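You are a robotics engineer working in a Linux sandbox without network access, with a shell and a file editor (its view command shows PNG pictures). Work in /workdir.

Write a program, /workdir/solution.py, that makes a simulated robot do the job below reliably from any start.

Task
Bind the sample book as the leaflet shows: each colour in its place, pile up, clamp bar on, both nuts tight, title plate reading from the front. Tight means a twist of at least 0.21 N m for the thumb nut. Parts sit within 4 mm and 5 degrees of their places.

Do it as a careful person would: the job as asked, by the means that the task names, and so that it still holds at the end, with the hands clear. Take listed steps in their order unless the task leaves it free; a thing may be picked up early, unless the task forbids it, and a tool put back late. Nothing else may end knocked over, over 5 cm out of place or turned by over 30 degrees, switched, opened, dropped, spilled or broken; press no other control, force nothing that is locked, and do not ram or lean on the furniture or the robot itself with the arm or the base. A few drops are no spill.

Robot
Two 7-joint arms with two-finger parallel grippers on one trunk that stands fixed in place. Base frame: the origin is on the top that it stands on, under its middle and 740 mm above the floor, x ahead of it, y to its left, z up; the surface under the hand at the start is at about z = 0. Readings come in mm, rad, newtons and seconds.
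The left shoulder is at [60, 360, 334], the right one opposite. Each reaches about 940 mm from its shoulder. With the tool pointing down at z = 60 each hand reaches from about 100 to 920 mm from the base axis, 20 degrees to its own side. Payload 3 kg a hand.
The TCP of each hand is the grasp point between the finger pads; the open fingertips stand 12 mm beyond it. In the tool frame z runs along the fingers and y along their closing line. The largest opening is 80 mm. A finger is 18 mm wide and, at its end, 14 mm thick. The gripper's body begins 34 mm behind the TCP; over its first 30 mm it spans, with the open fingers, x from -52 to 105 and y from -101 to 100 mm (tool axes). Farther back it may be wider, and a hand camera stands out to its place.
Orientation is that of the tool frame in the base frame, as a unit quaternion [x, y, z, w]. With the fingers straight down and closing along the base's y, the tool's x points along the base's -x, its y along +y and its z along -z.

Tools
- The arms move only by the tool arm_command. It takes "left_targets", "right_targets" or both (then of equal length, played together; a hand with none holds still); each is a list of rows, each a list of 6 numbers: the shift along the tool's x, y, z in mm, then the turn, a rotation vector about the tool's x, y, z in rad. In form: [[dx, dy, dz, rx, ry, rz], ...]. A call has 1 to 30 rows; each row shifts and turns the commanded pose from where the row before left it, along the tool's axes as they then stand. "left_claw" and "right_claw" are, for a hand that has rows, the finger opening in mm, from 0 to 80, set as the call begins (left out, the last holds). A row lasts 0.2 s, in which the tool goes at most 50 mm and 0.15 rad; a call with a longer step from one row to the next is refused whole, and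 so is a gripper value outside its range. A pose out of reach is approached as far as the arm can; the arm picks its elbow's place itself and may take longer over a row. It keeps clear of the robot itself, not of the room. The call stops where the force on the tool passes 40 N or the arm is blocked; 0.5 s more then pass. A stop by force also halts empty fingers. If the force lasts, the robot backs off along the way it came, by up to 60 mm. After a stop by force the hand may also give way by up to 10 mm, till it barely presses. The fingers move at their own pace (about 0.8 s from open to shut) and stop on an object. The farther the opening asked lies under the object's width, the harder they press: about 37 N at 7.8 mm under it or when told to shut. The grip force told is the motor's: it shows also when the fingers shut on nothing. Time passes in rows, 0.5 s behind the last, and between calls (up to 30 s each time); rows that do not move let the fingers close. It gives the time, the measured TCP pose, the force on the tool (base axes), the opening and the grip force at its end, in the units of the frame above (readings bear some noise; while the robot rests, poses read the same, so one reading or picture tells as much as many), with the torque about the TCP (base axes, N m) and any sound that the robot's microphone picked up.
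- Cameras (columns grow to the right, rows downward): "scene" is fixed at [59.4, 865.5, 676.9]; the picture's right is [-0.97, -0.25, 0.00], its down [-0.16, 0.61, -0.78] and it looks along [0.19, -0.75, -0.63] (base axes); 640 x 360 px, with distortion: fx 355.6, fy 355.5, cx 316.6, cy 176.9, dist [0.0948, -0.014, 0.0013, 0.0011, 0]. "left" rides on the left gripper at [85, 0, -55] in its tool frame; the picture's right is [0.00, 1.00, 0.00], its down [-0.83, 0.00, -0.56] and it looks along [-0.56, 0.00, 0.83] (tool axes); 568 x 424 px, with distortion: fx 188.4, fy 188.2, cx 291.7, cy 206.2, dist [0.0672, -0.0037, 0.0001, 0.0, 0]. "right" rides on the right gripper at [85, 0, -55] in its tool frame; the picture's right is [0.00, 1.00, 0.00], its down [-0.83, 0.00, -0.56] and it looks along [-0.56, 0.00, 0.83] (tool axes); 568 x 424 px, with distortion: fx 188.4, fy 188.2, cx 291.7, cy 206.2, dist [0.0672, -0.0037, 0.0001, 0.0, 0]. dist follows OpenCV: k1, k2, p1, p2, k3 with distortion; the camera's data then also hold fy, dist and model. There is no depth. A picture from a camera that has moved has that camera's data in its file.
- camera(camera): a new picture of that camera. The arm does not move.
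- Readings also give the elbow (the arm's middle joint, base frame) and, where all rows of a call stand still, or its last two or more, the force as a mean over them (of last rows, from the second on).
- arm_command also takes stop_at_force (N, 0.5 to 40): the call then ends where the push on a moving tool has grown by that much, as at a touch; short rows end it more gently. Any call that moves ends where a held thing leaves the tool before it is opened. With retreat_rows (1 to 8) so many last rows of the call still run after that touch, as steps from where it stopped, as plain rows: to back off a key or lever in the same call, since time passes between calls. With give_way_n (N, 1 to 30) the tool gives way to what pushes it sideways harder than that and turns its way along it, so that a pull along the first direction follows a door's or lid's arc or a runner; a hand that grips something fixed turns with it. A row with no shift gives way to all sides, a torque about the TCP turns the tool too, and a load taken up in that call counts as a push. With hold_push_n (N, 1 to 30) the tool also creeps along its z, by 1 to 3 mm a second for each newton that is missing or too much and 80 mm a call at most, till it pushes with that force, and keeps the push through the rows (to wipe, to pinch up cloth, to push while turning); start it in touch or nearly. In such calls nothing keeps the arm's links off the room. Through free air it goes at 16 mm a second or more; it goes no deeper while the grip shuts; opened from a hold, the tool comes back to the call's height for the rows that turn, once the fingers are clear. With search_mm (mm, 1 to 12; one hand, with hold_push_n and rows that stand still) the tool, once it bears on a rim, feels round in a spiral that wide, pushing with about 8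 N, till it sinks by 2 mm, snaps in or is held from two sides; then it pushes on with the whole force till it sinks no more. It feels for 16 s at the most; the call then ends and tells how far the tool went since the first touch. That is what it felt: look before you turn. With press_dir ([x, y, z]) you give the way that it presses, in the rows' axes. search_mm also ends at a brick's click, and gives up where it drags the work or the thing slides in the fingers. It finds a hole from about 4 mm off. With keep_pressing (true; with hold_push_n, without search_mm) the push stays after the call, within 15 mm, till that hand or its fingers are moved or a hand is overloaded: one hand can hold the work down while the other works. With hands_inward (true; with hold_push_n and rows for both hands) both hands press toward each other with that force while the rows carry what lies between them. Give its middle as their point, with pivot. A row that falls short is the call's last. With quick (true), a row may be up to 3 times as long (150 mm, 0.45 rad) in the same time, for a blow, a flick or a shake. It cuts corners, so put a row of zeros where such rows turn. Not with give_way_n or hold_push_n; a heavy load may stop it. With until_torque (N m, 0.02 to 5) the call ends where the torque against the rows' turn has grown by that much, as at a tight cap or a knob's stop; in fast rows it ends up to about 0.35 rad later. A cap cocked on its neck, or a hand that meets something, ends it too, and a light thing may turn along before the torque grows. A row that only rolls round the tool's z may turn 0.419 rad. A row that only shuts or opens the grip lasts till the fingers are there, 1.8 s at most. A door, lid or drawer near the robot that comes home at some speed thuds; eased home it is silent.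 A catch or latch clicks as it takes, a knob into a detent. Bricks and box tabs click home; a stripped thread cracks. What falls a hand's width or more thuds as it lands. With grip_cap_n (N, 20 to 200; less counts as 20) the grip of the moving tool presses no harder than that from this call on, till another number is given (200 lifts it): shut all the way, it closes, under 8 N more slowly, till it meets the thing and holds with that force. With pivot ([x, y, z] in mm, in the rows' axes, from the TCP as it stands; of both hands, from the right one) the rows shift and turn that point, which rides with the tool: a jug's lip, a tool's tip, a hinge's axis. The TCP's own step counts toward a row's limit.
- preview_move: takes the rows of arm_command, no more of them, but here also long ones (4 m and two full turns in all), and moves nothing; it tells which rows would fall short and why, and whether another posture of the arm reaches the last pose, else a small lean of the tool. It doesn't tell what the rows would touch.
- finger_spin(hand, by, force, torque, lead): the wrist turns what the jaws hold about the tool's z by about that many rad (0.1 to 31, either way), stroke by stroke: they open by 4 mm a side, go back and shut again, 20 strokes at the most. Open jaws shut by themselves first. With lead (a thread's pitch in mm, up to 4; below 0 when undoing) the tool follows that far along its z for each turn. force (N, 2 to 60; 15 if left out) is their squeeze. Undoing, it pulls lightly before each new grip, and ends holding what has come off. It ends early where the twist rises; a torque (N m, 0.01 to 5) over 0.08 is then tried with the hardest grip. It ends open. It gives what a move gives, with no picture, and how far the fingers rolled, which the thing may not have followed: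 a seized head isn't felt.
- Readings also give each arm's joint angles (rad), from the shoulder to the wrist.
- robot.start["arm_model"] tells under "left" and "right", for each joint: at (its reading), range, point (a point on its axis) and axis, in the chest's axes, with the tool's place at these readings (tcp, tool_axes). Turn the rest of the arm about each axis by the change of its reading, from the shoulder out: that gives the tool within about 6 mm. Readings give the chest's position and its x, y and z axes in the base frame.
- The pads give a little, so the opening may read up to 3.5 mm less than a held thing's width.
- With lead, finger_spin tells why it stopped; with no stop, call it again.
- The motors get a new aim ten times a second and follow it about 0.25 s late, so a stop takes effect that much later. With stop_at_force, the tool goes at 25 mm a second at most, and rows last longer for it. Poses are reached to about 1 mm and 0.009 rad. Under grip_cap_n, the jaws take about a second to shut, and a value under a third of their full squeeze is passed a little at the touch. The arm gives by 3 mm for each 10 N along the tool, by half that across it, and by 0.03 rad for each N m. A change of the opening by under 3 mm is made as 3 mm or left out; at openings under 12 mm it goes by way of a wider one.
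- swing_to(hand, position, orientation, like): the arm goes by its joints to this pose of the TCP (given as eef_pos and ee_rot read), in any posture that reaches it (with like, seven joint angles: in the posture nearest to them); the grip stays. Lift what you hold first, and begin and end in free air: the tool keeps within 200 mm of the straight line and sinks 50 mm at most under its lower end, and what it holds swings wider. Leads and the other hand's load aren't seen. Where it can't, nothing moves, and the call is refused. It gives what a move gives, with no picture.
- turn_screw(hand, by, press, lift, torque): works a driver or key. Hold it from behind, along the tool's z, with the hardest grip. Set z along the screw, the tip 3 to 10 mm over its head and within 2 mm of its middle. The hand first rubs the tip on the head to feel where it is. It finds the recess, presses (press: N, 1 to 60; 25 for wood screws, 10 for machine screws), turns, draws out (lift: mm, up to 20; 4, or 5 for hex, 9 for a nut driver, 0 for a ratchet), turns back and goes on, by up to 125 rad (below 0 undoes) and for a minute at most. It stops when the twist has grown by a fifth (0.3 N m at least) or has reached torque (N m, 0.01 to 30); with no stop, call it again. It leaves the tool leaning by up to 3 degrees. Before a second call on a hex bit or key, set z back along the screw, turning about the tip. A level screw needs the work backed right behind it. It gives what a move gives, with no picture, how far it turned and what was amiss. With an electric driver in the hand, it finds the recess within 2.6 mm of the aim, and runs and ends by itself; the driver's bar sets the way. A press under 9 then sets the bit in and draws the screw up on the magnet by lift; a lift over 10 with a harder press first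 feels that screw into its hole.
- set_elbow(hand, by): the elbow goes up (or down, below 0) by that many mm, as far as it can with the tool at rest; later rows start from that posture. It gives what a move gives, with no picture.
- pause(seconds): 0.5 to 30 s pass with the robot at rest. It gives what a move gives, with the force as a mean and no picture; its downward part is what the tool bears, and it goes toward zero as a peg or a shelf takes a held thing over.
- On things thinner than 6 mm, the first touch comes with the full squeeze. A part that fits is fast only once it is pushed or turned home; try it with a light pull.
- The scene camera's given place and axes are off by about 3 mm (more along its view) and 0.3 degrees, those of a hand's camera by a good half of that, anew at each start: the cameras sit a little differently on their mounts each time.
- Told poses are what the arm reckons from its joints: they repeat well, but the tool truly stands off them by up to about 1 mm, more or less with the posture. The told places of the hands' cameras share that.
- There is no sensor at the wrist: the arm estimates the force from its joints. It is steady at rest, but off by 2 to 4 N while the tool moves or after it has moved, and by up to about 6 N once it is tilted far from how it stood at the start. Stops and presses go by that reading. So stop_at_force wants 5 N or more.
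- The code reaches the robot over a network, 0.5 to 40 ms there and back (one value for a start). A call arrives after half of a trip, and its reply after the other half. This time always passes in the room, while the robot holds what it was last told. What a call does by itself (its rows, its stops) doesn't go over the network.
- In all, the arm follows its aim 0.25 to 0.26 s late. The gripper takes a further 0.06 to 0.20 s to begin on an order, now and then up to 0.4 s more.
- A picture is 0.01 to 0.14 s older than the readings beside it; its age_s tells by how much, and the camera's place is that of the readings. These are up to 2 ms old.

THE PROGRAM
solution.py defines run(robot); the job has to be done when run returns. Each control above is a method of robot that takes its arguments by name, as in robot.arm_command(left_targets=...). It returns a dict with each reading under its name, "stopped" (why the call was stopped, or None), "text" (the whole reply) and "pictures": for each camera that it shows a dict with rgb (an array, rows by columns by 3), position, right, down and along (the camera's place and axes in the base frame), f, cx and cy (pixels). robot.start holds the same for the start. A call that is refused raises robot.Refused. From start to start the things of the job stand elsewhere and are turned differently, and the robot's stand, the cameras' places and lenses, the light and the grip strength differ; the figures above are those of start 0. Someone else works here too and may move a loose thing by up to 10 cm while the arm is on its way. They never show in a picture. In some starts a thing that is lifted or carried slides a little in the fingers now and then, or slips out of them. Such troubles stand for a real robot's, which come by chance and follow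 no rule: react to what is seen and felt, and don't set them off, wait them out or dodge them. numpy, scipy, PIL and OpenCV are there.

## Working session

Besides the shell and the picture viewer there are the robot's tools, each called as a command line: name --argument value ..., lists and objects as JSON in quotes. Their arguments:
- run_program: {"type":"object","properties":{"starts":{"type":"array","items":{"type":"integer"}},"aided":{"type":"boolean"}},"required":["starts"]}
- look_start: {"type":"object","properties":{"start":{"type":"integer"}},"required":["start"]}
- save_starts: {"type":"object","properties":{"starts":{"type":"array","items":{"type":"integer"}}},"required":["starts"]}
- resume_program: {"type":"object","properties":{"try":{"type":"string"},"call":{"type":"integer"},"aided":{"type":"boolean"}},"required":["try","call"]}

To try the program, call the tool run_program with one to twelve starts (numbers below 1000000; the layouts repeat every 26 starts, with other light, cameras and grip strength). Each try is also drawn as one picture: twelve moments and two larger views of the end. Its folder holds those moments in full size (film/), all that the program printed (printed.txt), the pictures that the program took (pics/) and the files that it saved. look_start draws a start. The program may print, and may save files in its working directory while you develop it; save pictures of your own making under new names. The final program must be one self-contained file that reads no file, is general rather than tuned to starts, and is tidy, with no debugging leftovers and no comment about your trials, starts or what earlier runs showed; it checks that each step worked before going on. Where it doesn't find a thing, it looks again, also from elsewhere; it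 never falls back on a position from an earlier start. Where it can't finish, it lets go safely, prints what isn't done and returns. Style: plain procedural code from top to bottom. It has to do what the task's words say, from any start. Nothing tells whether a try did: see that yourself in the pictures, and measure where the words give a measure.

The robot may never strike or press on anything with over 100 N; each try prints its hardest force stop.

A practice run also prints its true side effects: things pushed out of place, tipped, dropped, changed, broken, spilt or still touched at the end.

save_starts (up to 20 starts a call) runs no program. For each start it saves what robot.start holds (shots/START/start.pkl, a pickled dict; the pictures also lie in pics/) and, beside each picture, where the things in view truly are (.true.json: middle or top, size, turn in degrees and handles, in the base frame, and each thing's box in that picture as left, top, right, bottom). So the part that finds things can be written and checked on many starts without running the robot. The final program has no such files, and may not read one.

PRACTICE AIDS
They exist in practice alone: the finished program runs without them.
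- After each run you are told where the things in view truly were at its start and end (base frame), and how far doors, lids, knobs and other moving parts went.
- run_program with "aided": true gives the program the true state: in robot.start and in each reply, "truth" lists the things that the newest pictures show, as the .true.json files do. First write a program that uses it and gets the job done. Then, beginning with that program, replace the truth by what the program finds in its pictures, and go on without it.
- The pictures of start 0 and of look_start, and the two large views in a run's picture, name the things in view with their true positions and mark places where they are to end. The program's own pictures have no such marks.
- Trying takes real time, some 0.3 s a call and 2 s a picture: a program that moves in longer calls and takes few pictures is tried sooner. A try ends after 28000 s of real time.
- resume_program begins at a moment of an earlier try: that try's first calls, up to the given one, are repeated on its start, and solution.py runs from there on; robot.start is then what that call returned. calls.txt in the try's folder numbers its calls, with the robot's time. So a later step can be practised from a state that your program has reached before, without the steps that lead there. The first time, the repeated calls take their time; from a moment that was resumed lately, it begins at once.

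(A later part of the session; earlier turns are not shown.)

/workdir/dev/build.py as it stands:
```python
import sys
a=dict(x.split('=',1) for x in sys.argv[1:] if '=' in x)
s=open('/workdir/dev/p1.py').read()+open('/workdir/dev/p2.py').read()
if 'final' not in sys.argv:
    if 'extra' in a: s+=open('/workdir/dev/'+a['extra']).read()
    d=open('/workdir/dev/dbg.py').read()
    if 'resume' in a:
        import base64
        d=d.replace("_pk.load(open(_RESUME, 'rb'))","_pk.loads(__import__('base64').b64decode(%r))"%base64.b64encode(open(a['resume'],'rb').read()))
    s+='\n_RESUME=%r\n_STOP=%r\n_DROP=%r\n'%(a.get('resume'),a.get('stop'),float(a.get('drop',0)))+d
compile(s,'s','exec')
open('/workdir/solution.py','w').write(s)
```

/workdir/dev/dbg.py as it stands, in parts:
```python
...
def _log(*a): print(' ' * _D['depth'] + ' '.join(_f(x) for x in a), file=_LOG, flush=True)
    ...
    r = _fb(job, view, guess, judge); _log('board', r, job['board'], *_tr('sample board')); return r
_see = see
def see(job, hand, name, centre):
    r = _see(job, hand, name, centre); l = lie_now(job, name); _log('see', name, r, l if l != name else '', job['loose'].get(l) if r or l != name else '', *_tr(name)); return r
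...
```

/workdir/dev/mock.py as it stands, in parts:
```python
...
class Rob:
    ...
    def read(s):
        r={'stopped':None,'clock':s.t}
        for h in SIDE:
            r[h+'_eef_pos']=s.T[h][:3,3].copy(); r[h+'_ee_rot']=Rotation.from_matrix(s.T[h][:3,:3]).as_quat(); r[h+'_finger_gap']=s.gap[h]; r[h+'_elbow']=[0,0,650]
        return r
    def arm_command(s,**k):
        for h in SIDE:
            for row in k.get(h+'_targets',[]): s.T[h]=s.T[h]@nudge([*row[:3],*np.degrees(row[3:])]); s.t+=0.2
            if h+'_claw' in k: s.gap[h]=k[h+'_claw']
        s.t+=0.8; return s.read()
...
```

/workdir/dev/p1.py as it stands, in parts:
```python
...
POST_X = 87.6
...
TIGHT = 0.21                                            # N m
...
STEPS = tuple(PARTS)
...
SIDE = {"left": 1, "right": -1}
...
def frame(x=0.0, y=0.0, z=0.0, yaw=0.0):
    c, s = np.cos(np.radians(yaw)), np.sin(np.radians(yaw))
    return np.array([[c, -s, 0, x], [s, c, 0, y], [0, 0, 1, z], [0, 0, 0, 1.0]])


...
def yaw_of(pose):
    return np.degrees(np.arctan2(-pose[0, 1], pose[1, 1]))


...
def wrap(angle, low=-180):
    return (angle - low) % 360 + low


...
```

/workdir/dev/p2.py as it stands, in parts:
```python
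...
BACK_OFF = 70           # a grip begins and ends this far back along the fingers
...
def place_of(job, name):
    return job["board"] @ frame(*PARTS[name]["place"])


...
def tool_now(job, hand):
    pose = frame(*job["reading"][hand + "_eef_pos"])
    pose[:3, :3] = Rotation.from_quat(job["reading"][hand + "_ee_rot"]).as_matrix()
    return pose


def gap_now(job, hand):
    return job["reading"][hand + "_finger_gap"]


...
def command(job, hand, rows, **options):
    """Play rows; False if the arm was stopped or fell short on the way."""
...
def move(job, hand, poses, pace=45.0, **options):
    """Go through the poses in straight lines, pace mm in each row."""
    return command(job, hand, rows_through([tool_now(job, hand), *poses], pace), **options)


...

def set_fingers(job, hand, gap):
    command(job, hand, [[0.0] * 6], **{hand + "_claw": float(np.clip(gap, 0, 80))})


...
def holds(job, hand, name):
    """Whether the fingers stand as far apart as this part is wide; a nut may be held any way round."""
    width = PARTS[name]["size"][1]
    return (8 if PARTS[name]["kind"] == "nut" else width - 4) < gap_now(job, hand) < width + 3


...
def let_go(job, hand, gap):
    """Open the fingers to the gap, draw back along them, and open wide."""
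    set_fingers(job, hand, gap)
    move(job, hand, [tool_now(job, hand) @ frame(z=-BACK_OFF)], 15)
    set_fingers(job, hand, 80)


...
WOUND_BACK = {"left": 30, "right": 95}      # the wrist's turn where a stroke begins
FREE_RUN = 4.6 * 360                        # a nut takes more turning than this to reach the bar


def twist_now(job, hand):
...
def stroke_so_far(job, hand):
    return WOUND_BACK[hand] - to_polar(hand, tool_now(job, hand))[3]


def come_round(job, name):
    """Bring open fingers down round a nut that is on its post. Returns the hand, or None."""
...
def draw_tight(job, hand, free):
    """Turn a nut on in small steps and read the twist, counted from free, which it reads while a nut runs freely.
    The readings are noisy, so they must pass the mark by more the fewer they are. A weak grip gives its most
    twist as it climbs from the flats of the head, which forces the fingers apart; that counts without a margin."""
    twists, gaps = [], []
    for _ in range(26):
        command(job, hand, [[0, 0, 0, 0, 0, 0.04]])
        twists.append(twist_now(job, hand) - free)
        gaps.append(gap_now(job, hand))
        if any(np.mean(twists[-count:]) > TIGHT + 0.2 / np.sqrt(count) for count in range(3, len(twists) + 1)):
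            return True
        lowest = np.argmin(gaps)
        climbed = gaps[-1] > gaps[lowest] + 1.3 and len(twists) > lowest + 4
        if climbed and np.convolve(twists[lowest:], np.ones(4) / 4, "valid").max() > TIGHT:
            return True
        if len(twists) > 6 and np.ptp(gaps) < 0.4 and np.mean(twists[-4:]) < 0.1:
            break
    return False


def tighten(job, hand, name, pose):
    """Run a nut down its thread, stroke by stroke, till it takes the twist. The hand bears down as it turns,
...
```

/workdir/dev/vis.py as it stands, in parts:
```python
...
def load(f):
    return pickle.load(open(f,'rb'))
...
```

resume_program --try "043_start150" --call 689 --aided true

```text
start 150: the program ran to its end; ended at 1191 s after 120 calls; force stops 0; side effects: none; picture: runs/044_start150/film.png
truly, at the start (base frame, mm): grey swatch middle [430.0, -169.0, 5.0], turned -85.0 degrees; brown swatch middle [382.0, 148.0, 5.0], turned -86.0 degrees; red swatch middle [518.0, 251.0, 5.0], turned -83.0 degrees; blue swatch middle [477.0, -277.0, 5.0], turned -91.0 degrees; beige swatch middle [559.0, -412.0, 5.0], turned 135.0 degrees; orange swatch middle [392.0, 340.0, 5.0], turned -83.0 degrees; green swatch middle [142.0, -193.0, 5.0], turned 120.0 degrees; purple swatch middle [90.0, 222.0, 5.0], turned -168.0 degrees; black swatch middle [209.0, 235.0, 5.0], turned 20.0 degrees; yellow swatch middle [150.0, 45.0, 5.0], turned -109.0 degrees; clamp bar middle [381.0, 476.0, 5.0], turned 66.0 degrees; title plate middle [356.0, -322.0, 7.0], turned 104.0 degrees; thumb nut middle [291.0, 383.0, 8.0], turned -175.0 degrees; thumb nut middle [426.0, -403.0, 8.0], turned -120.0 degrees; leaflet middle [629.0, -15.0, 133.0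], turned -90.0 degrees; sample board middle [340.0, -15.0, 39.0], turned -90.0 degrees
truly, at the end (base frame, mm): grey swatch middle [360.0, 27.0, 16.0], turned -91.0 degrees; brown swatch middle [358.0, -59.0, 16.0], turned -91.0 degrees; red swatch middle [371.0, 28.0, 24.0], turned -91.0 degrees; blue swatch middle [369.0, -59.0, 24.0], turned -91.0 degrees; beige swatch middle [382.0, 28.0, 33.0], turned -91.0 degrees; orange swatch middle [380.0, -58.0, 33.0], turned -91.0 degrees; green swatch middle [393.0, 26.0, 42.0], turned -91.0 degrees; purple swatch middle [392.0, -59.0, 42.0], turned -91.0 degrees; black swatch middle [404.0, 27.0, 51.0], turned -91.0 degrees; yellow swatch middle [402.0, -60.0, 51.0], turned -92.0 degrees; clamp bar middle [427.0, -17.0, 61.0], turned -91.0 degrees; title plate middle [253.0, -13.0, 18.0], turned -91.0 degrees; thumb nut middle [429.0, 40.0, 73.0], turned 68.0 degrees; thumb nut middle [426.0, -74.0, 73.0], turned -158.0 degrees; sample board middle [339.0, -15.0, 39.0], turned -91.0 degrees; leaflet middle [629.0, -15.0, 133.0], turned -90.0 degrees
truly, parts that move: kit box inner wall turns from 90 (shut) to 0 (open) degrees: -0 at the start, -0 to -0 on the way, -0 at the end; kit box wall top turns from 90 (shut) to 0 (open) degrees: -0 at the start, -0 to -0 on the way, -0 at the end
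first nut left grip 31.4 idle 0.06 twist/gap/nut turned: 0.41/26.6/+2 0.26/27.2/+3 0.23/27.2/+3 0.11/26.3/+3 0.20/25.6/+3 0.49/25.7/+10 0.47/26.8/+11 0.30/27.4/+12
second nut left grip 31.4 idle 0.06 twist/gap/nut turned: 0.25/26.8/+7 0.23/27.2/+10 0.11/27.0/+10 0.01/26.3/+10 0.11/25.4/+11 0.38/25.4/+19 0.48/25.7/+26 0.25/26.8/+27
```

```bash
cd /workdir; cat > dev/x11.py <<'E'


def run(robot):
    robot = robot.r
    job = dict(robot=robot, reading=robot.start, mount={hand: np.eye(4) for hand in SIDE}, tint={},
               board=None, leaflet=None, table=None, loose={}, placed={}, faults=[], tried=[], turned=0, deadline=1e9)
    job['reading'] = robot.arm_command(left_targets=[[0.] * 6])
    def truth(cam): return robot.camera(camera=cam)['truth']
    def nuts(tr): return sorted([t for t in tr if 'nut' in t['name']], key=lambda t: t['centre'][1])
    tr = truth('scene'); _log(str(nuts(tr)))
    a, b = [np.array(t['centre'], float) for t in nuts(tr)]
    yaw = np.degrees(np.arctan2(*(b - a)[1::-1])) - 90
    job['board'] = frame(*((a + b) / 2)[:2], 0, yaw) @ frame(-POST_X)
    job['table'] = job['board'][:2, 3].copy(); job['leaflet'] = frame(job['table'][0] + 185, job['table'][1])
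    job['placed'] = {n: place_of(job, n) for n in STEPS}
    data = []
    for name in ('second nut', 'first nut'):
        seat = job['placed'].pop(name)
        hand = come_round(job, name)
        def yaw_now():
            tr = truth(hand)
            t = min(nuts(tr), key=lambda t: np.hypot(*(np.array(t['centre'][:2]) - seat[:2, 3]))); return t['yaw']
        def step(tag, by, pic):
            command(job, hand, [[0, 0, 0, 0, 0, by]])
            r = job['reading']
            data.append((name, tag, r['clock'], yaw_of(tool_now(job, hand)), r[hand + '_ft_torque'][2], gap_now(job, hand), -wrap(yaw_now() - y0) if pic else None))
        y0 = yaw_now(); _log(name, y0)
        command(job, hand, [[0, 0, 0, 0, 0, 0.2]] * 8)
        for rep in range(2):
            set_fingers(job, hand, 0)
            command(job, hand, [[0, 0, 2, 0, 0, 0]] * 2)
            step('shut', 0, True)
            for k in range(28): step('back%d' % rep, -0.05, k % 2)
            set_fingers(job, hand, 33); set_fingers(job, hand, 0)
            step('shut', 0, True)
            for k in range(64): step('fwd%d' % rep, 0.03, k % 2)
            command(job, hand, [[0, 0, -4, 0, 0, 0]])
            set_fingers(job, hand, 40)
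            step('open', 0, True)
            command(job, hand, [[0, 0, 0, 0, 0, -0.26]] * 2)
        _pk.dump(data, open('data.pkl', 'wb'))
        let_go(job, hand, 44)
        job['placed'][name] = seat
E
python3 dev/build.py extra=x11.py
```

```text
(no output)
```

resume_program --try "043_start150" --call 689 --aided true

```text
start 150: the program ran to its end; ended at 1440 s after 624 calls; force stops 0; side effects: none; picture: runs/045_start150/film.png
truly, at the start (base frame, mm): grey swatch middle [430.0, -169.0, 5.0], turned -85.0 degrees; brown swatch middle [382.0, 148.0, 5.0], turned -86.0 degrees; red swatch middle [518.0, 251.0, 5.0], turned -83.0 degrees; blue swatch middle [477.0, -277.0, 5.0], turned -91.0 degrees; beige swatch middle [559.0, -412.0, 5.0], turned 135.0 degrees; orange swatch middle [392.0, 340.0, 5.0], turned -83.0 degrees; green swatch middle [142.0, -193.0, 5.0], turned 120.0 degrees; purple swatch middle [90.0, 222.0, 5.0], turned -168.0 degrees; black swatch middle [209.0, 235.0, 5.0], turned 20.0 degrees; yellow swatch middle [150.0, 45.0, 5.0], turned -109.0 degrees; clamp bar middle [381.0, 476.0, 5.0], turned 66.0 degrees; title plate middle [356.0, -322.0, 7.0], turned 104.0 degrees; thumb nut middle [291.0, 383.0, 8.0], turned -175.0 degrees; thumb nut middle [426.0, -403.0, 8.0], turned -120.0 degrees; leaflet middle [629.0, -15.0, 133.0], turned -90.0 degrees; sample board middle [340.0, -15.0, 39.0], turned -90.0 degrees
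truly, at the end (base frame, mm): grey swatch middle [360.0, 27.0, 16.0], turned -92.0 degrees; brown swatch middle [357.0, -59.0, 16.0], turned -92.0 degrees; red swatch middle [371.0, 28.0, 24.0], turned -92.0 degrees; blue swatch middle [368.0, -59.0, 24.0], turned -92.0 degrees; beige swatch middle [382.0, 27.0, 33.0], turned -92.0 degrees; orange swatch middle [379.0, -59.0, 33.0], turned -92.0 degrees; green swatch middle [393.0, 26.0, 42.0], turned -92.0 degrees; purple swatch middle [391.0, -59.0, 42.0], turned -92.0 degrees; black swatch middle [404.0, 27.0, 51.0], turned -92.0 degrees; yellow swatch middle [401.0, -60.0, 51.0], turned -92.0 degrees; clamp bar middle [427.0, -18.0, 61.0], turned -92.0 degrees; title plate middle [253.0, -13.0, 18.0], turned -92.0 degrees; thumb nut middle [429.0, 39.0, 73.0], turned 69.0 degrees; thumb nut middle [425.0, -75.0, 73.0], turned -157.0 degrees; sample board middle [339.0, -15.0, 39.0], turned -92.0 degrees; leaflet middle [629.0, -15.0, 133.0], turned -90.0 degrees
```

```bash
cd /workdir; cp dev/final_043.py solution.py; cat runs/045_start150/log.txt | cut -c1-900; python3 - <<'E'
import pickle,numpy as np
d=pickle.load(open('runs/045_start150/data.pkl','rb'))
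last=None
for i,(n,tag,t,y,tq,g,ny) in enumerate(d):
    if (n,tag)!=last: print('\n',n,tag,end=': '); last=(n,tag)
    if ny is not None:
        print('%+.0f:%.2f/%.1f'%(ny,(tq+(d[i-1][4] if d[i-1][1]==tag else tq))/2,g),end=' ')
E
python3 -c "import matplotlib; print(matplotlib.__version__)"
```

```text
[{'name': 'thumb nut', 'centre': [427.0, -73.0, 73.0], 'size': [28.0, 28.0, 15.0], 'yaw': -146.0, 'tilt': 0, 'foot_top_z': [66.0, 81.0]}, {'name': 'thumb nut', 'centre': [429.0, 41.0, 73.0], 'size': [28.0, 28.0, 15.0], 'yaw': 96.0, 'tilt': 0, 'foot_top_z': [66.0, 81.0]}]
>come_round second nut #0
come_round -> left
second nut 96.00
>come_round first nut #0
come_round -> left
first nut -146.00
cpu 3.60

 second nut shut: -1:0.13/25.6 
 second nut back0: -7:0.04/25.6 -13:0.04/25.6 -19:0.04/25.4 -25:0.15/25.4 -31:-0.01/25.4 -37:-0.04/25.4 -43:0.06/25.4 -49:0.14/25.4 -55:0.13/25.4 -60:0.13/25.4 -66:0.08/25.4 -72:0.17/25.4 -78:0.21/25.4 -83:0.18/25.4 
 second nut shut: -83:0.23/25.4 
 second nut fwd0: -80:0.15/25.4 -77:0.15/25.4 -73:0.08/25.4 -70:0.08/25.4 -66:0.14/25.4 -63:0.16/25.4 -60:0.22/25.4 -57:0.10/25.4 -53:0.07/25.4 -49:-0.01/25.4 -46:-0.07/25.4 -43:-0.02/25.4 -39:0.12/25.4 -36:0.03/25.4 -33:0.05/25.4 -29:0.10/25.4 -25:0.23/25.4 -22:0.29/25.4 -19:0.12/25.4 -15:0.20/25.4 -12:0.28/25.4 -8:0.21/25.4 -5:0.10/25.4 -2:0.22/25.4 +1:0.41/25.4 +4:0.34/25.4 +8:0.30/25.4 +11:0.29/25.4 +14:0.39/25.4 +17:0.51/25.4 +20:0.58/25.6 +23:0.41/25.6 
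 second nut open: +24:0.03/40.5 
 second nut shut: +24:0.07/27.2 
 second nut back1: +23:0.16/26.8 +24:0.06/26.1 +23:0.11/25.4 +21:-0.22/25.4 +15:-0.12/25.4 +9:-0.14/25.4 +4:-0.07/25.4 -2:-0.03/25.4 -9:-0.04/25.4 -14:-0.10/25.4 -20:-0.04/25.4 -26:-0.09/25.4 -32:-0.05/25.4 -37:0.06/25.4 
 second nut shut: -38:0.11/25.4 
 second nut fwd1: -35:0.10/25.4 -32:0.11/25.4 -28:0.07/25.4 -25:0.01/25.4 -22:0.02/25.4 -18:0.17/25.4 -15:0.26/25.4 -11:0.28/25.4 -8:0.25/25.4 -5:0.21/25.4 -1:0.29/25.4 +2:0.33/25.4 +5:0.38/25.4 +8:0.24/25.4 +11:0.21/25.4 +14:0.32/25.4 +17:0.43/25.4 +21:0.55/25.4 +24:0.61/25.6 +24:0.64/25.9 +25:0.38/26.3 +25:0.45/26.6 +26:0.29/26.8 +26:0.29/27.2 +26:0.21/27.2 +26:0.29/27.2 +26:0.14/27.2 +26:0.08/26.8 +26:0.00/26.6 +26:0.14/26.3 +26:-0.04/25.7 +26:0.12/25.4 
 second nut open: +26:0.01/40.3 
 first nut shut: -1:0.08/26.6 
 first nut back0: -1:-0.13/27.0 -2:-0.16/27.2 -2:-0.05/27.2 -2:0.02/26.8 -2:0.18/26.1 -2:0.12/25.4 -6:-0.19/25.4 -12:-0.09/25.4 -18:-0.09/25.4 -23:0.01/25.4 -29:-0.01/25.4 -35:0.01/25.4 -41:0.05/25.4 -46:-0.02/25.4 
 first nut shut: -46:0.04/25.4 
 first nut fwd0: -43:0.03/25.4 -40:0.12/25.4 -36:0.08/25.4 -33:-0.05/25.4 -30:-0.06/25.4 -26:0.16/25.4 -23:0.24/25.4 -20:0.23/25.4 -17:0.22/25.4 -14:0.29/25.4 -10:0.24/25.4 -7:0.43/25.4 -4:0.46/25.4 -1:0.45/25.4 +2:0.52/25.6 +5:0.59/25.6 +8:0.53/25.6 +9:0.46/25.9 +9:0.40/26.5 +10:0.38/26.6 +10:0.39/27.0 +11:0.28/27.2 +11:0.34/27.4 +11:0.35/27.4 +11:0.23/27.2 +11:0.09/26.8 +11:0.09/26.6 +11:-0.08/26.3 +11:-0.10/25.7 +11:0.10/25.6 +11:0.45/25.6 +12:0.40/25.9 
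 first nut open: +13:0.04/40.0 
 first nut shut: +13:0.02/27.2 
 first nut back1: +12:0.06/27.0 +12:0.15/26.5 +12:0.16/25.7 +12:-0.18/25.4 +7:-0.36/25.4 +1:-0.41/25.6 -4:-0.24/25.6 -10:-0.06/25.6 -16:-0.16/25.6 -22:0.04/25.6 -28:-0.07/25.6 -33:-0.08/25.4 -39:-0.01/25.4 -45:-0.02/25.4 
 first nut shut: -46:0.07/25.4 
 first nut fwd1: -43:0.20/25.4 -40:0.20/25.4 -36:0.10/25.4 -33:0.22/25.4 -30:0.21/25.4 -26:0.24/25.4 -23:0.25/25.4 -20:0.21/25.4 -16:0.20/25.4 -14:0.34/25.4 -10:0.51/25.4 -7:0.53/25.4 -4:0.66/25.4 -1:0.71/25.4 +2:0.64/25.4 +5:0.56/25.4 +7:0.57/25.7 +7:0.49/26.3 +8:0.56/26.6 +8:0.44/26.8 +8:0.40/27.2 +9:0.42/27.2 +9:0.43/27.4 +9:0.31/27.2 +9:0.24/27.0 +9:0.21/26.8 +9:0.01/26.5 +9:0.03/25.9 +9:0.15/25.6 +9:0.54/25.6 +11:0.67/25.7 +11:0.55/26.1 
 first nut open: +11:0.24/40.0 Traceback (most recent call last):
  File "<string>", line 1, in <module>
    import matplotlib; print(matplotlib.__version__)
    ^^^^^^^^^^^^^^^^^
ModuleNotFoundError: No module named 'matplotlib'
```

```bash
cd /workdir; python3 - <<'E'
import pickle,numpy as np,glob,re
d=pickle.load(open('runs/045_start150/data.pkl','rb'))
for key in (('second nut','fwd0'),('second nut','fwd1'),('first nut','fwd0'),('first nut','fwd1'),('second nut','back0')):
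    r=[x for x in d if x[:2]==key]
    print(key,'dt %.2f'%(r[5][2]-r[4][2]),' '.join('%.0f:%.2f'%(x[3],x[4]) for x in r[:30]))
r=np.array([x[4] for x in d if x[:2]==('second nut','fwd0')][:30]);r-=r.mean()
print([round(float((r[k:]*r[:len(r)-k]).mean()/r.var()),2) for k in range(8)],r.std())
fr=[];
for f in sorted(glob.glob('runs/03[1-7]_start*/log.txt')):
    cur=None;ind=False
    for l in open(f):
        if '>tighten' in l: cur=[];seq=[];hand=l.split()[1]
        elif '>draw_tight' in l: ind=True;seq.append([])
        elif 'draw_tight ->' in l: ind=False
        elif 'twist_now' in l and cur is not None:
            t,g=map(float,l.split()[-1].split('/'))
            (seq[-1] if ind else cur).append((t,g))
        elif 'tighten ->' in l and cur is not None:
            if len(cur)>5: fr.append((f,hand,np.median([c[0] for c in cur]),np.std([c[0] for c in cur]),len(cur),seq))
            cur=None
m=np.array([x[2] for x in fr]);print(len(fr),'median free',m.mean(),m.std(),m.min(),m.max(),'within',np.mean([x[3] for x in fr]))
for x in fr[-24:]: print(x[0][5:17],x[1][0],'%.2f'%x[2],x[4],[' '.join('%.2f/%.1f'%(t-x[2],g) for t,g in s) for s in x[5]])
E
```

```text
('second nut', 'fwd0') dt 0.70 -24:0.21 -26:0.09 -27:0.13 -29:0.16 -31:0.08 -33:0.08 -35:0.08 -36:0.09 -38:0.12 -40:0.15 -41:0.20 -43:0.12 -45:0.23 -47:0.21 -48:0.09 -50:0.12 -52:0.07 -53:0.07 -55:0.00 -57:-0.03 -59:-0.12 -61:-0.03 -62:-0.05 -64:0.02 -65:0.13 -67:0.10 -69:-0.02 -70:0.08 -73:0.06 -74:0.04
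('second nut', 'fwd1') dt 0.80 -24:0.08 -26:0.12 -28:0.18 -30:0.05 -31:0.03 -33:0.12 -35:0.05 -36:-0.03 -38:0.00 -40:0.04 -42:0.13 -43:0.21 -45:0.20 -47:0.32 -49:0.29 -50:0.26 -52:0.31 -53:0.19 -55:0.18 -57:0.24 -59:0.26 -60:0.31 -62:0.35 -64:0.31 -65:0.38 -67:0.37 -68:0.25 -70:0.23 -72:0.19 -74:0.24
('first nut', 'fwd0') dt 0.80 -33:0.09 -34:-0.03 -36:0.09 -38:0.16 -40:0.08 -41:0.08 -43:0.01 -45:-0.10 -46:-0.10 -48:-0.02 -50:0.14 -52:0.17 -53:0.19 -55:0.29 -57:0.22 -58:0.25 -60:0.15 -62:0.28 -64:0.30 -65:0.29 -67:0.22 -69:0.27 -70:0.43 -72:0.43 -73:0.39 -75:0.53 -77:0.42 -79:0.49 -80:0.49 -82:0.55
('first nut', 'fwd1') dt 0.70 -33:0.20 -35:0.20 -36:0.23 -38:0.17 -40:0.07 -42:0.12 -43:0.17 -45:0.26 -47:0.14 -48:0.27 -50:0.33 -52:0.15 -54:0.18 -55:0.32 -57:0.25 -59:0.17 -60:0.19 -62:0.21 -64:0.28 -65:0.41 -67:0.44 -69:0.58 -70:0.47 -72:0.60 -73:0.74 -75:0.58 -77:0.72 -79:0.70 -80:0.60 -82:0.67
('second nut', 'back0') dt 0.90 -100:0.00 -97:0.08 -94:0.03 -91:0.04 -88:-0.03 -86:0.11 -83:0.12 -80:0.17 -77:-0.08 -74:0.05 -71:-0.01 -68:-0.08 -66:0.04 -63:0.07 -60:0.08 -57:0.21 -54:0.16 -51:0.10 -48:0.13 -46:0.13 -42:0.06 -40:0.11 -37:0.16 -34:0.17 -31:0.21 -28:0.21 -25:0.14 -23:0.22
[1.0, 0.64, 0.53, 0.46, 0.18, 0.02, -0.01, -0.14] 0.0807437648091514
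42 median free 0.0044047619047619035 0.10198740807519177 -0.22 0.2 within 0.06703603936365056
034_start101 r -0.13 15 ['0.24/25.3 0.17/25.3 0.10/25.3 0.10/25.3 0.07/25.3 0.07/25.3 0.22/25.3 0.28/25.3 0.51/25.3']
034_start101 l -0.04 15 ['0.36/25.3 0.31/25.3 0.24/25.3 0.28/25.3 0.38/25.3']
034_start104 r -0.08 12 ['0.07/25.2 0.10/25.2 0.11/25.2 0.26/25.2 0.23/25.2 0.20/25.2 0.56/25.2']
034_start104 r -0.06 15 ['0.43/25.2 0.48/25.2 0.65/25.2']
034_start108 l 0.07 15 ['0.26/25.6 0.29/25.6 0.36/25.6 0.28/25.6 0.34/25.9']
034_start108 r -0.03 13 ['0.21/27.4 0.17/27.4 0.15/27.4 0.17/27.4 0.13/27.4 0.15/27.4 0.07/27.4 0.01/27.4', '0.04/25.6 0.12/25.6 0.07/25.6 0.06/25.6 -0.06/25.6 -0.09/25.6 -0.14/25.6', '0.00/25.6 0.09/25.6 0.06/25.6 0.08/25.6 0.08/25.6 0.14/25.9 0.21/25.9 0.13/26.3 0.07/26.6 0.09/27.0 0.05/27.0 0.25/27.4 0.24/27.4 0.18/27.4 0.11/27.4 0.09/27.4 0.03/27.4 0.12/27.4 -0.19/27.0 -0.02/26.6 0.01/26.6 -0.03/26.3 -0.11/25.9 -0.25/25.6 0.10/25.6 0.24/25.6', '0.34/25.9 0.23/26.3 0.22/26.6 0.25/26.6 0.09/27.0 0.06/27.4']
034_start109 r 0.17 15 ['0.01/25.3 0.09/25.3 0.05/25.3 -0.01/25.3 -0.05/25.3 -0.07/25.3 -0.10/25.3', '0.15/25.3 0.13/25.3 0.22/25.6 0.34/25.6 0.23/25.6 0.30/25.6 0.41/25.6']
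034_start109 l 0.06 16 ['0.31/25.6 0.30/25.6 0.37/25.9']
034_start111 r 0.02 15 ['0.24/25.2 0.22/25.2 0.22/25.2 0.35/25.2 0.25/25.2 0.20/25.5 0.34/25.5 0.32/25.5 0.31/25.5']
034_start111 r 0.02 15 ['0.03/25.2 0.10/25.2 0.01/25.2 0.15/25.2 0.09/25.2 0.13/25.2 0.12/25.2 0.02/25.2', '-0.06/25.2 0.01/25.2 0.08/25.2 0.08/25.2 0.05/25.2 0.00/25.2 0.06/25.2', '0.25/25.2 0.42/25.5 0.48/25.5']
034_start113 r -0.21 14 ['0.34/25.5 0.36/25.5 0.47/25.5']
034_start113 r -0.22 13 ['0.32/25.5 0.46/25.5 0.42/25.5']
034_start119 r 0.11 13 ['0.13/25.5 0.15/25.5 0.14/25.5 0.01/25.5 0.08/25.5 0.10/25.5 0.12/25.5', '0.05/27.1 0.07/27.1 0.08/27.1 0.08/27.1 -0.11/27.1 -0.14/27.1 -0.07/27.1', '0.14/25.5 0.28/25.5 0.26/25.5 0.35/25.5 0.42/25.5']
034_start119 r 0.01 13 ['0.10/27.1 0.01/27.1 0.15/27.1 0.15/27.1 0.21/27.1 0.12/27.1 0.10/27.1 0.12/27.1 0.12/27.1 0.05/27.1', '0.51/25.5 0.46/25.5 0.44/25.5']
034_start120 r 0.10 14 ['0.05/25.5 0.04/25.5 0.08/25.5 0.11/25.5 -0.04/25.5 -0.01/25.5 -0.01/25.5', '0.43/25.5 0.44/25.5 0.40/25.5']
034_start120 r 0.17 16 ['0.23/25.5 0.26/25.5 0.35/25.5 0.34/25.5 0.43/25.5']
034_start125 r -0.07 16 ['0.13/25.5 0.19/25.5 0.20/25.5 0.23/25.5 0.22/25.5 0.20/25.5 0.32/25.5 0.27/25.5 0.32/25.5 0.15/25.5 0.44/25.5']
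034_start125 l 0.12 15 ['0.01/25.5 0.08/25.5 0.05/25.5 -0.02/25.5 -0.04/25.5 0.08/25.5 0.08/25.5', '0.28/25.5 0.30/25.5 0.26/25.5 0.31/25.5 0.47/25.5']
034_start126 r -0.06 15 ['0.41/25.3 0.28/25.3 0.32/25.3']
034_start126 r -0.07 14 ['0.07/25.3 0.18/25.3 0.06/25.3 0.03/25.3 0.04/25.3 -0.22/25.3 -0.06/25.3', '-0.13/25.4 0.05/25.4 0.07/25.4 0.13/25.4 0.13/25.4 0.19/25.4 0.18/25.4 0.10/25.3 0.13/25.3 0.00/25.3 0.12/25.3', '0.41/25.3 0.35/25.3 0.21/25.3 0.37/25.4']
034_start129 r 0.20 15 ['-0.05/25.6 -0.01/25.6 -0.02/25.6 -0.13/25.6 -0.06/25.6 -0.05/25.6 -0.03/25.6', '-0.05/25.6 0.00/25.6 0.02/25.6 0.14/25.6 0.14/25.6 0.28/25.6 0.35/25.6 0.24/25.6 0.20/25.6 0.12/25.8 0.07/26.2 0.00/26.4 0.28/26.8 0.24/26.8 0.21/27.2']
034_start129 l -0.06 15 ['0.23/25.6 0.29/25.6 0.26/25.6 0.21/25.6 0.19/25.6 0.20/25.6 0.17/25.8 0.19/26.2 0.21/26.4 0.18/26.8 0.11/26.8 0.19/27.2']
034_start99/ l 0.15 13 ['0.40/27.0 0.40/27.0 0.48/27.0']
034_start99/ r -0.02 14 ['-0.03/25.2 -0.01/25.2 0.00/25.2 -0.04/25.2 -0.10/25.2 -0.12/25.2 -0.09/25.2', '0.17/25.2 0.13/25.2 0.10/25.2 0.12/25.2 0.12/25.2 0.09/25.2 0.13/25.2 0.15/25.2 0.13/25.2 0.16/25.2 0.15/25.2 0.21/25.6 0.24/25.6 0.33/25.6 0.36/25.6 0.35/25.6']
```

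```bash
cd /workdir; python3 - <<'E'
import pickle,numpy as np,glob
from scipy.optimize import least_squares
d=pickle.load(open('runs/045_start150/data.pkl','rb'))
rows=[]
for n,name in enumerate(('second nut','first nut')):
  for tag in ('fwd0','fwd1'):
    r=[x for x in d if x[:2]==(name,tag)]
    i=[k for k,x in enumerate(r) if x[6] is not None]
    a=np.interp(range(len(r)),i,[r[k][6] for k in i])
    for k,x in enumerate(r):
        if x[5]>25.7: break
        rows.append((n,a[k],x[4]))
R=np.array(rows)
def res(p): return p[1+R[:,0].astype(int)]+p[0]*np.maximum(0,R[:,1]-p[3+R[:,0].astype(int)])-R[:,2]
s=least_squares(res,[0.01,0.08,0.08,-25,-38]);print(s.x,res(s.x).std())
def res(p): return p[1]+p[0]*np.maximum(0,R[:,1]-p[2+R[:,0].astype(int)])-R[:,2]
s=least_squares(res,[0.01,0.08,-25,-38]);print(s.x,res(s.x).std())
# grip forces by start
for f in sorted(glob.glob('runs/03[1-7]_start*')):
    g=[pickle.load(open(v,'rb'))['r'] for v in sorted(glob.glob(f+'/v*.pkl'))[18:24]]
    if g: print(f[5:],max(max(r['left_grip_force'],r['right_grip_force']) for r in g),end='; ')
E
```

```text
[ 1.10711945e-02  9.90575846e-02  1.20063696e-01 -1.71677011e+01
 -3.45000081e+01] 0.09924189203005998
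[ 1.13596982e-02  1.06562500e-01 -1.56009881e+01 -3.51011945e+01] 0.09930583637865605
031_start100 25.6; 031_start101 33.3; 031_start102 27.2; 031_start103 21.2; 031_start108 21.8; 031_start93 29.9; 031_start94 31.8; 031_start95 34.0; 031_start96 44.3; 031_start97 20.9; 031_start98 31.2; 031_start99 36.3; 034_start101 34.2; 034_start104 43.2; 034_start108 22.1; 034_start109 27.8; 034_start111 36.8; 034_start113 28.0; 034_start119 26.7; 034_start120 26.6; 034_start125 25.0; 034_start126 37.2; 034_start129 23.0; 034_start99 36.9; 035_start104 0.1; 035_start113 0.2; 036_start104 43.0; 036_start109 28.0; 037_start104 0.2; 037_start109 0.2; 
```

```bash
cd /workdir; python3 - <<'E'
def rep(f, pairs):
    s=open(f).read()
    for a,b in pairs:
        assert s.count(a)==1,a
        s=s.replace(a,b)
    open(f,'w').write(s)
rep('dev/p2.py',[
('''def set_fingers(job, hand, gap):
    command(job, hand, [[0.0] * 6], **{hand + "_claw": float(np.clip(gap, 0, 80))})
''','''def set_fingers(job, hand, gap, **options):
    command(job, hand, [[0.0] * 6], **{hand + "_claw": float(np.clip(gap, 0, 80))}, **options)
'''),
('''FREE_RUN = 4.6 * 360                        # a nut takes more turning than this to reach the bar
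''','''FREE_RUN = 4.6 * 360                        # a nut takes more turning than this to reach the bar
NUT_SQUEEZE = 28                            # N; the fingers slip round the head at about 0.015 N m for each N
'''),
('''    """Turn a nut on in small steps and read the twist, counted from free, which it reads while a nut runs freely.
    The readings are noisy, so they must pass the mark by more the fewer they are. A weak grip gives its most
    twist as it climbs from the flats of the head, which forces the fingers apart; that counts without a margin."""
''','''    """Turn a nut on in small steps till the fingers climb from the flats of its head, which forces them apart,
    and the twist has passed the mark. The twist counts from free, which it reads while a nut runs freely.
    It is noisy, so without that slip it must pass the mark by far, and by more the fewer the readings are."""
'''),
('''        if any(np.mean(twists[-count:]) > TIGHT + 0.2 / np.sqrt(count) for count in range(3, len(twists) + 1)):
            return True
        lowest = np.argmin(gaps)
        climbed = gaps[-1] > gaps[lowest] + 1.3 and len(twists) > lowest + 4
        if climbed and np.convolve(twists[lowest:], np.ones(4) / 4, "valid").max() > TIGHT:
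            return True
''','''        lowest = np.argmin(gaps)
        climbed = gaps[-1] > gaps[lowest] + 1.4 and len(twists) > lowest + 4
        if climbed and np.convolve(twists[lowest:], np.ones(4) / 4, "valid").max() > TIGHT:
            return True
        if any(np.mean(twists[-count:]) > TIGHT + 0.1 + 1 / count for count in range(5, len(twists) + 1)):
            return True
'''),
('''        set_fingers(job, hand, 0)
        if not holds(job, hand, name):
            return False
        if command(job, hand, press''','''        set_fingers(job, hand, 0, grip_cap_n=NUT_SQUEEZE)
        if not holds(job, hand, name):
            return False
        if command(job, hand, press'''),
('''    """Open the fingers to the gap, draw back along them, and open wide."""
    set_fingers(job, hand, gap)
    move(job, hand, [tool_now(job, hand) @ frame(z=-BACK_OFF)], 15)
    set_fingers(job, hand, 80)
''','''    """Open the fingers to the gap, draw back along them, and open wide, ready to grip with full strength."""
    set_fingers(job, hand, gap)
    move(job, hand, [tool_now(job, hand) @ frame(z=-BACK_OFF)], 15)
    set_fingers(job, hand, 80, grip_cap_n=200)
'''),
])
E
cat > dev/x12.py <<'E'


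def run(robot):
    global NUT_SQUEEZE
    job = dict(robot=robot, reading=robot.start, mount={hand: np.eye(4) for hand in SIDE}, tint={},
               board=None, leaflet=None, table=None, loose={}, placed={}, faults=[], tried=[], turned=0, deadline=1e9)
    _D['job'] = job
    job['reading'] = robot.arm_command(left_targets=[[0.] * 6])
    def truth(cam): return robot.r.camera(camera=cam)['truth']
    def nuts(tr): return sorted([t for t in tr if 'nut' in t['name']], key=lambda t: t['centre'][1])
    a, b = [np.array(t['centre'], float) for t in nuts(truth('scene'))]
    yaw = np.degrees(np.arctan2(*(b - a)[1::-1])) - 90
    job['board'] = frame(*((a + b) / 2)[:2], 0, yaw) @ frame(-POST_X)
    job['table'] = job['board'][:2, 3].copy(); job['leaflet'] = frame(job['table'][0] + 185, job['table'][1])
    job['placed'] = {n: place_of(job, n) for n in STEPS}
    for name, caps in (('second nut', (20, 24, 28, 20)), ('first nut', (20, 28))):
        seat = job['placed'].pop(name)
        hand = come_round(job, name)
        def yaw_now():
            return min(nuts(truth(hand)), key=lambda t: np.hypot(*(np.array(t['centre'][:2]) - seat[:2, 3])))['yaw']
        y0 = yaw_now()
        command(job, hand, [[0, 0, 0, 0, 0, 0.2]] * 12)
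        for cap in caps:
            NUT_SQUEEZE = cap
            set_fingers(job, hand, 40, grip_cap_n=200)
            command(job, hand, [[0, 0, 0, 0, 0, np.radians(150 - stroke_so_far(job, hand)) / 12]] * 12)
            set_fingers(job, hand, 0); full = job['reading'][hand + '_grip_force']
            command(job, hand, [[0, 0, 2, 0, 0, 0]] * 2 + [[0, 0, 0, 0, 0, -0.08]] * 6 + [[0, 0, 0, 0, 0, -0.2]] * 10 + [[0, 0, -4, 0, 0, 0]])
            loose = -wrap(yaw_now() - y0)
            job['turned'] = FREE_RUN + 1
            ok = tighten(job, hand, name, seat); grip = job['reading'][hand + '_grip_force']
            set_fingers(job, hand, 40)
            print(name, 'full', full, 'cap', cap, 'grip', grip, 'loosened to', loose, ok, 'now at %+.0f' % -wrap(yaw_now() - y0))
        let_go(job, hand, 44)
        job['placed'][name] = seat
E
python3 dev/build.py extra=x12.py
```

```text
(no output)
```

resume_program --try "043_start150" --call 689 --aided true

```text
start 150: the program ran to its end; ended at 1384 s after 239 calls; force stops 0; side effects: none; picture: runs/046_start150/film.png
truly, at the start (base frame, mm): grey swatch middle [430.0, -169.0, 5.0], turned -85.0 degrees; brown swatch middle [382.0, 148.0, 5.0], turned -86.0 degrees; red swatch middle [518.0, 251.0, 5.0], turned -83.0 degrees; blue swatch middle [477.0, -277.0, 5.0], turned -91.0 degrees; beige swatch middle [559.0, -412.0, 5.0], turned 135.0 degrees; orange swatch middle [392.0, 340.0, 5.0], turned -83.0 degrees; green swatch middle [142.0, -193.0, 5.0], turned 120.0 degrees; purple swatch middle [90.0, 222.0, 5.0], turned -168.0 degrees; black swatch middle [209.0, 235.0, 5.0], turned 20.0 degrees; yellow swatch middle [150.0, 45.0, 5.0], turned -109.0 degrees; clamp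 bar middle [381.0, 476.0, 5.0], turned 66.0 degrees; title plate middle [356.0, -322.0, 7.0], turned 104.0 degrees; thumb nut middle [291.0, 383.0, 8.0], turned -175.0 degrees; thumb nut middle [426.0, -403.0, 8.0], turned -120.0 degrees; leaflet middle [629.0, -15.0, 133.0], turned -90.0 degrees; sample board middle [340.0, -15.0, 39.0], turned -90.0 degrees
truly, at the end (base frame, mm): grey swatch middle [358.0, 33.0, 16.0], turned -92.0 degrees; brown swatch middle [355.0, -53.0, 16.0], turned -92.0 degrees; red swatch middle [369.0, 33.0, 24.0], turned -92.0 degrees; blue swatch middle [365.0, -54.0, 24.0], turned -92.0 degrees; beige swatch middle [380.0, 33.0, 33.0], turned -92.0 degrees; orange swatch middle [377.0, -53.0, 33.0], turned -92.0 degrees; green swatch middle [391.0, 31.0, 42.0], turned -92.0 degrees; purple swatch middle [389.0, -54.0, 42.0], turned -92.0 degrees; black swatch middle [402.0, 32.0, 51.0], turned -92.0 degrees; yellow swatch middle [399.0, -55.0, 51.0], turned -93.0 degrees; clamp bar middle [425.0, -13.0, 61.0], turned -92.0 degrees; title plate middle [250.0, -5.0, 18.0], turned -92.0 degrees; thumb nut middle [427.0, 44.0, 73.0], turned 79.0 degrees; thumb nut middle [422.0, -70.0, 73.0], turned -152.0 degrees; sample board middle [337.0, -9.0, 39.0], turned -92.0 degrees; leaflet middle [629.0, -15.0, 133.0], turned -90.0 degrees
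second nut full 30.9 cap 20 grip 20.2 loosened to -133.0 True now at +8
second nut full 30.5 cap 24 grip 22.8 loosened to -132.0 True now at +11
second nut full 31.0 cap 28 grip 31.4 loosened to -132.0 True now at +27
second nut full 31.1 cap 20 grip 20.8 loosened to -87.0 True now at +16
first nut full 31.3 cap 20 grip 20.3 loosened to -140.0 True now at -7
first nut full 30.9 cap 28 grip 31.0 loosened to -140.0 True now at +6
```

```bash
cd /workdir; cp dev/final_043.py solution.py; python3 - <<'E'
out=''
for l in open('runs/046_start150/log.txt'):
    if 'twist_now' in l: out+=' '+l.split()[-1]
    else: out+='\n'+l.rstrip()[:150]
print(out)
E
```

```text
>come_round second nut #1
come_round -> left
>tighten left second nut [429.0 41.0 65.5 y-1.0 t0.0] #10
 !! #16 t1128 (429.00,40.50,84.20) row 5 (left hand): the torque grew by the amount asked
 >draw_tight left 0.05 #17 0.20/25.6 0.22/25.6 0.20/25.6 0.25/25.6 0.15/25.6 0.11/25.6 0.19/25.6 0.12/25.6
 draw_tight -> False
 !! #31 t1144 (427.40,40.00,83.70) row 12 (left hand): the torque grew by the amount asked
 >draw_tight left 0.05 #32 0.31/27.2 0.27/27.4 0.20/27.4 0.27/27.5 0.15/27.4 0.12/27.4 0.10/27.4 0.01/27.4
 draw_tight -> False
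 !! #48 t1161 (429.40,41.50,85.10) row 5 (left hand): the torque grew by the amount asked
 >draw_tight left 0.05 #49 0.33/25.6 0.25/25.6 0.23/25.7 0.28/25.9 0.29/26.3 0.27/26.5 0.38/26.6 0.31/26.8 0.40/27.2
 draw_tight -> True
tighten -> True
>tighten left second nut [429.0 41.0 65.5 y-1.0 t0.0] #64
 !! #69 t1191 (429.50,41.70,84.70) row 15 (left hand): the torque grew by the amount asked
 >draw_tight left 0.05 #70 0.27/25.6 0.23/25.6 0.31/25.6 0.38/25.6 0.30/25.6 0.35/25.6 0.45/25.6 0.40/25.9 0.57/26.3 0.39/26.5 0.33/26.6 0.25/26.8 0.16/27.2
 draw_tight -> True
tighten -> True
>tighten left second nut [429.0 41.0 65.5 y-1.0 t0.0] #89
 !! #97 t1224 (429.20,42.40,84.60) row 6 (left hand): the torque grew by the amount asked
 >draw_tight left 0.05 #98 0.08/25.4 0.01/25.4 0.07/25.4 0.18/25.4 0.22/25.4 0.07/25.4 0.22/25.4 0.12/25.4 0.03/25.4
 draw_tight -> False
 !! #113 t1242 (429.50,41.50,84.90) row 13 (left hand): the torque grew by the amount asked
 >draw_tight left 0.05 #114 0.34/25.4 0.37/25.4 0.18/25.4 0.32/25.4 0.37/25.4 0.50/25.4 0.49/25.4 0.45/25.4 0.27/25.4 0.53/25.6 0.39/25.7 0.38/25.9 0.32/26.3 0.52/26.6 0.48/26.6 0.36/26.8
 draw_tight -> True
tighten -> True
>tighten left second nut [429.0 41.0 65.5 y-1.0 t0.0] #136 0.01/27.4
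 !! #149 t1290 (429.20,40.80,81.80) row 10 (left hand): the torque grew by the amount asked
 >draw_tight left 0.01 #150 0.50/25.9 0.34/26.3 0.34/26.6 0.23/26.8 0.23/27.2 0.13/27.2 0.28/27.4
 draw_tight -> True
tighten -> True
>come_round first nut #162
come_round -> left
>tighten left first nut [427.0 -73.0 65.5 y-1.0 t0.0] #171
 !! #177 t1332 (427.00,-73.80,83.70) row 15 (left hand): the torque grew by the amount asked
 >draw_tight left 0.05 #178 0.21/25.6 0.22/25.6 0.31/25.7 0.28/26.1 0.33/26.3 0.27/26.6 0.34/26.8 0.20/27.2
 draw_tight -> True
tighten -> True
>tighten left first nut [427.0 -73.0 65.5 y-1.0 t0.0] #192 0.13/25.4
 !! #205 t1368 (426.80,-74.00,85.90) row 4 (left hand): the torque grew by the amount asked
 >draw_tight left 0.13 #206 0.27/25.4 0.25/25.4 0.37/25.4 0.46/25.4 0.47/25.4 0.40/25.4 0.52/25.6 0.51/25.7 0.54/25.9 0.63/26.3 0.55/26.5 0.47/26.6 0.57/26.8
 draw_tight -> True
tighten -> True
cpu 1.50
```

```bash
cd /workdir; ls runs/046_start150/pics | tr '\n' ' '; python3 - <<'E'
import glob,json,numpy as np,os
fs=sorted(glob.glob('runs/046_start150/pics/*left.json'),key=lambda f:int(os.path.basename(f).split('_')[0]))
for f in fs:
    j=json.load(open(f))
    p=np.array(j['position']); al=np.array(j['along']); dn=np.array(j['down'])
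    zt=0.829*al-0.559*dn; xt=-0.559*al-0.829*dn
    print(f[-14:],np.round(p-85*xt+55*zt,1),np.round(zt,3),round(np.degrees(np.arctan2(-xt[1],-xt[0]))))
E
sed -n 660,700p runs/046_start150/calls.txt | head -5; tail -30 runs/046_start150/calls.txt | tr '\n' ';'
```

```text
744_scene.json 744_scene.png 749_left.json 749_left.png 755_left.json 755_left.png 807_left.json 807_left.png 812_left.json 812_left.png 834_left.json 834_left.png 839_left.json 839_left.png 884_left.json 884_left.png 889_left.json 889_left.png 914_left.json 914_left.png 922_left.json 922_left.png 928_left.json 928_left.png 946_left.json 946_left.png 951_left.json 951_left.png 982_left.json 982_left.png /749_left.json [428.1  40.1  86.8] [ 0.003 -0.002 -1.   ] -11
/755_left.json [429.3  40.4  86.3] [ 0.003 -0.    -1.   ] -19
/807_left.json [430.2  41.   86. ] [ 0.006  0.001 -1.   ] -39
/812_left.json [429.8  41.2  85.7] [ 0.002  0.    -1.   ] -19
/834_left.json [430.1  41.3  85.5] [ 0.     0.003 -1.   ] -177
/839_left.json [430.9  41.1  86.3] [ 0.008 -0.001 -1.   ] -19
/884_left.json [430.4  41.1  85.7] [-0.002  0.002 -1.   ] -148
/889_left.json [430.4  41.5  84. ] [ 0.007  0.005 -1.   ] -19
/914_left.json [429.6  40.2  86.2] [ 0.001  0.    -1.   ] -95
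/922_left.json [429.  -73.4  87. ] [ 0.001  0.002 -1.   ] -19
/928_left.json [427.8 -73.   86.3] [-0.001  0.    -1.   ] -28
/946_left.json [428.8 -74.3  86.4] [ 0.004 -0.005 -1.   ] -174
/951_left.json [428.5 -74.4  84.6] [ 0.006 -0.003 -1.   ] -28
/982_left.json [427.  -74.4  85.7] [ 0.002 -0.008 -1.   ] -55
660 1062.4 s arm_command
661 1064.2 s arm_command
662 1064.9 s arm_command
663 1065.6 s arm_command
664 1066.3 s arm_command
899 1355.4 s arm_command;900 1359.3 s arm_command;901 1360.3 s arm_command;902 1363.2 s arm_command;903 1363.9 s arm_command;904 1364.7 s arm_command;905 1365.4 s arm_command;906 1366.1 s arm_command;907 1367.0 s arm_command;908 1368.3 s arm_command;909 1369.3 s arm_command;910 1370.0 s arm_command;911 1370.7 s arm_command;912 1371.5 s arm_command;913 1372.2 s arm_command;914 1372.9 s arm_command;915 1373.6 s arm_command;916 1374.4 s arm_command;917 1375.1 s arm_command;918 1375.9 s arm_command;919 1376.7 s arm_command;920 1377.4 s arm_command;921 1378.1 s arm_command;922 1378.8 s arm_command;923 1379.6 s arm_command;924 1380.5 s arm_command;925 1380.5 s camera;926 1381.4 s arm_command;927 1383.0 s arm_command;928 1384.1 s arm_command;
```

```bash
cd /workdir; sed -i 's/^NUT_SQUEEZE = 28 /NUT_SQUEEZE = 26 /' dev/p2.py; grep -n NUT_SQUEEZE dev/p2.py; python3 - <<'E'
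s=open('dev/dbg.py').read()
if '_dt = draw_tight' not in s:
    s=s.replace("_see = see\n","_dt = draw_tight\ndef draw_tight(job, hand, free):\n    r = _dt(job, hand, free); _log('GRIP', job['reading'][hand + '_grip_force']); return r\n_see = see\n")
open('dev/dbg.py','w').write(s)
E
python3 dev/build.py drop=0.15
```

```text
973:NUT_SQUEEZE = 26                            # N; the fingers slip round the head at about 0.015 N m for each N
1031:        set_fingers(job, hand, 0, grip_cap_n=NUT_SQUEEZE)
```

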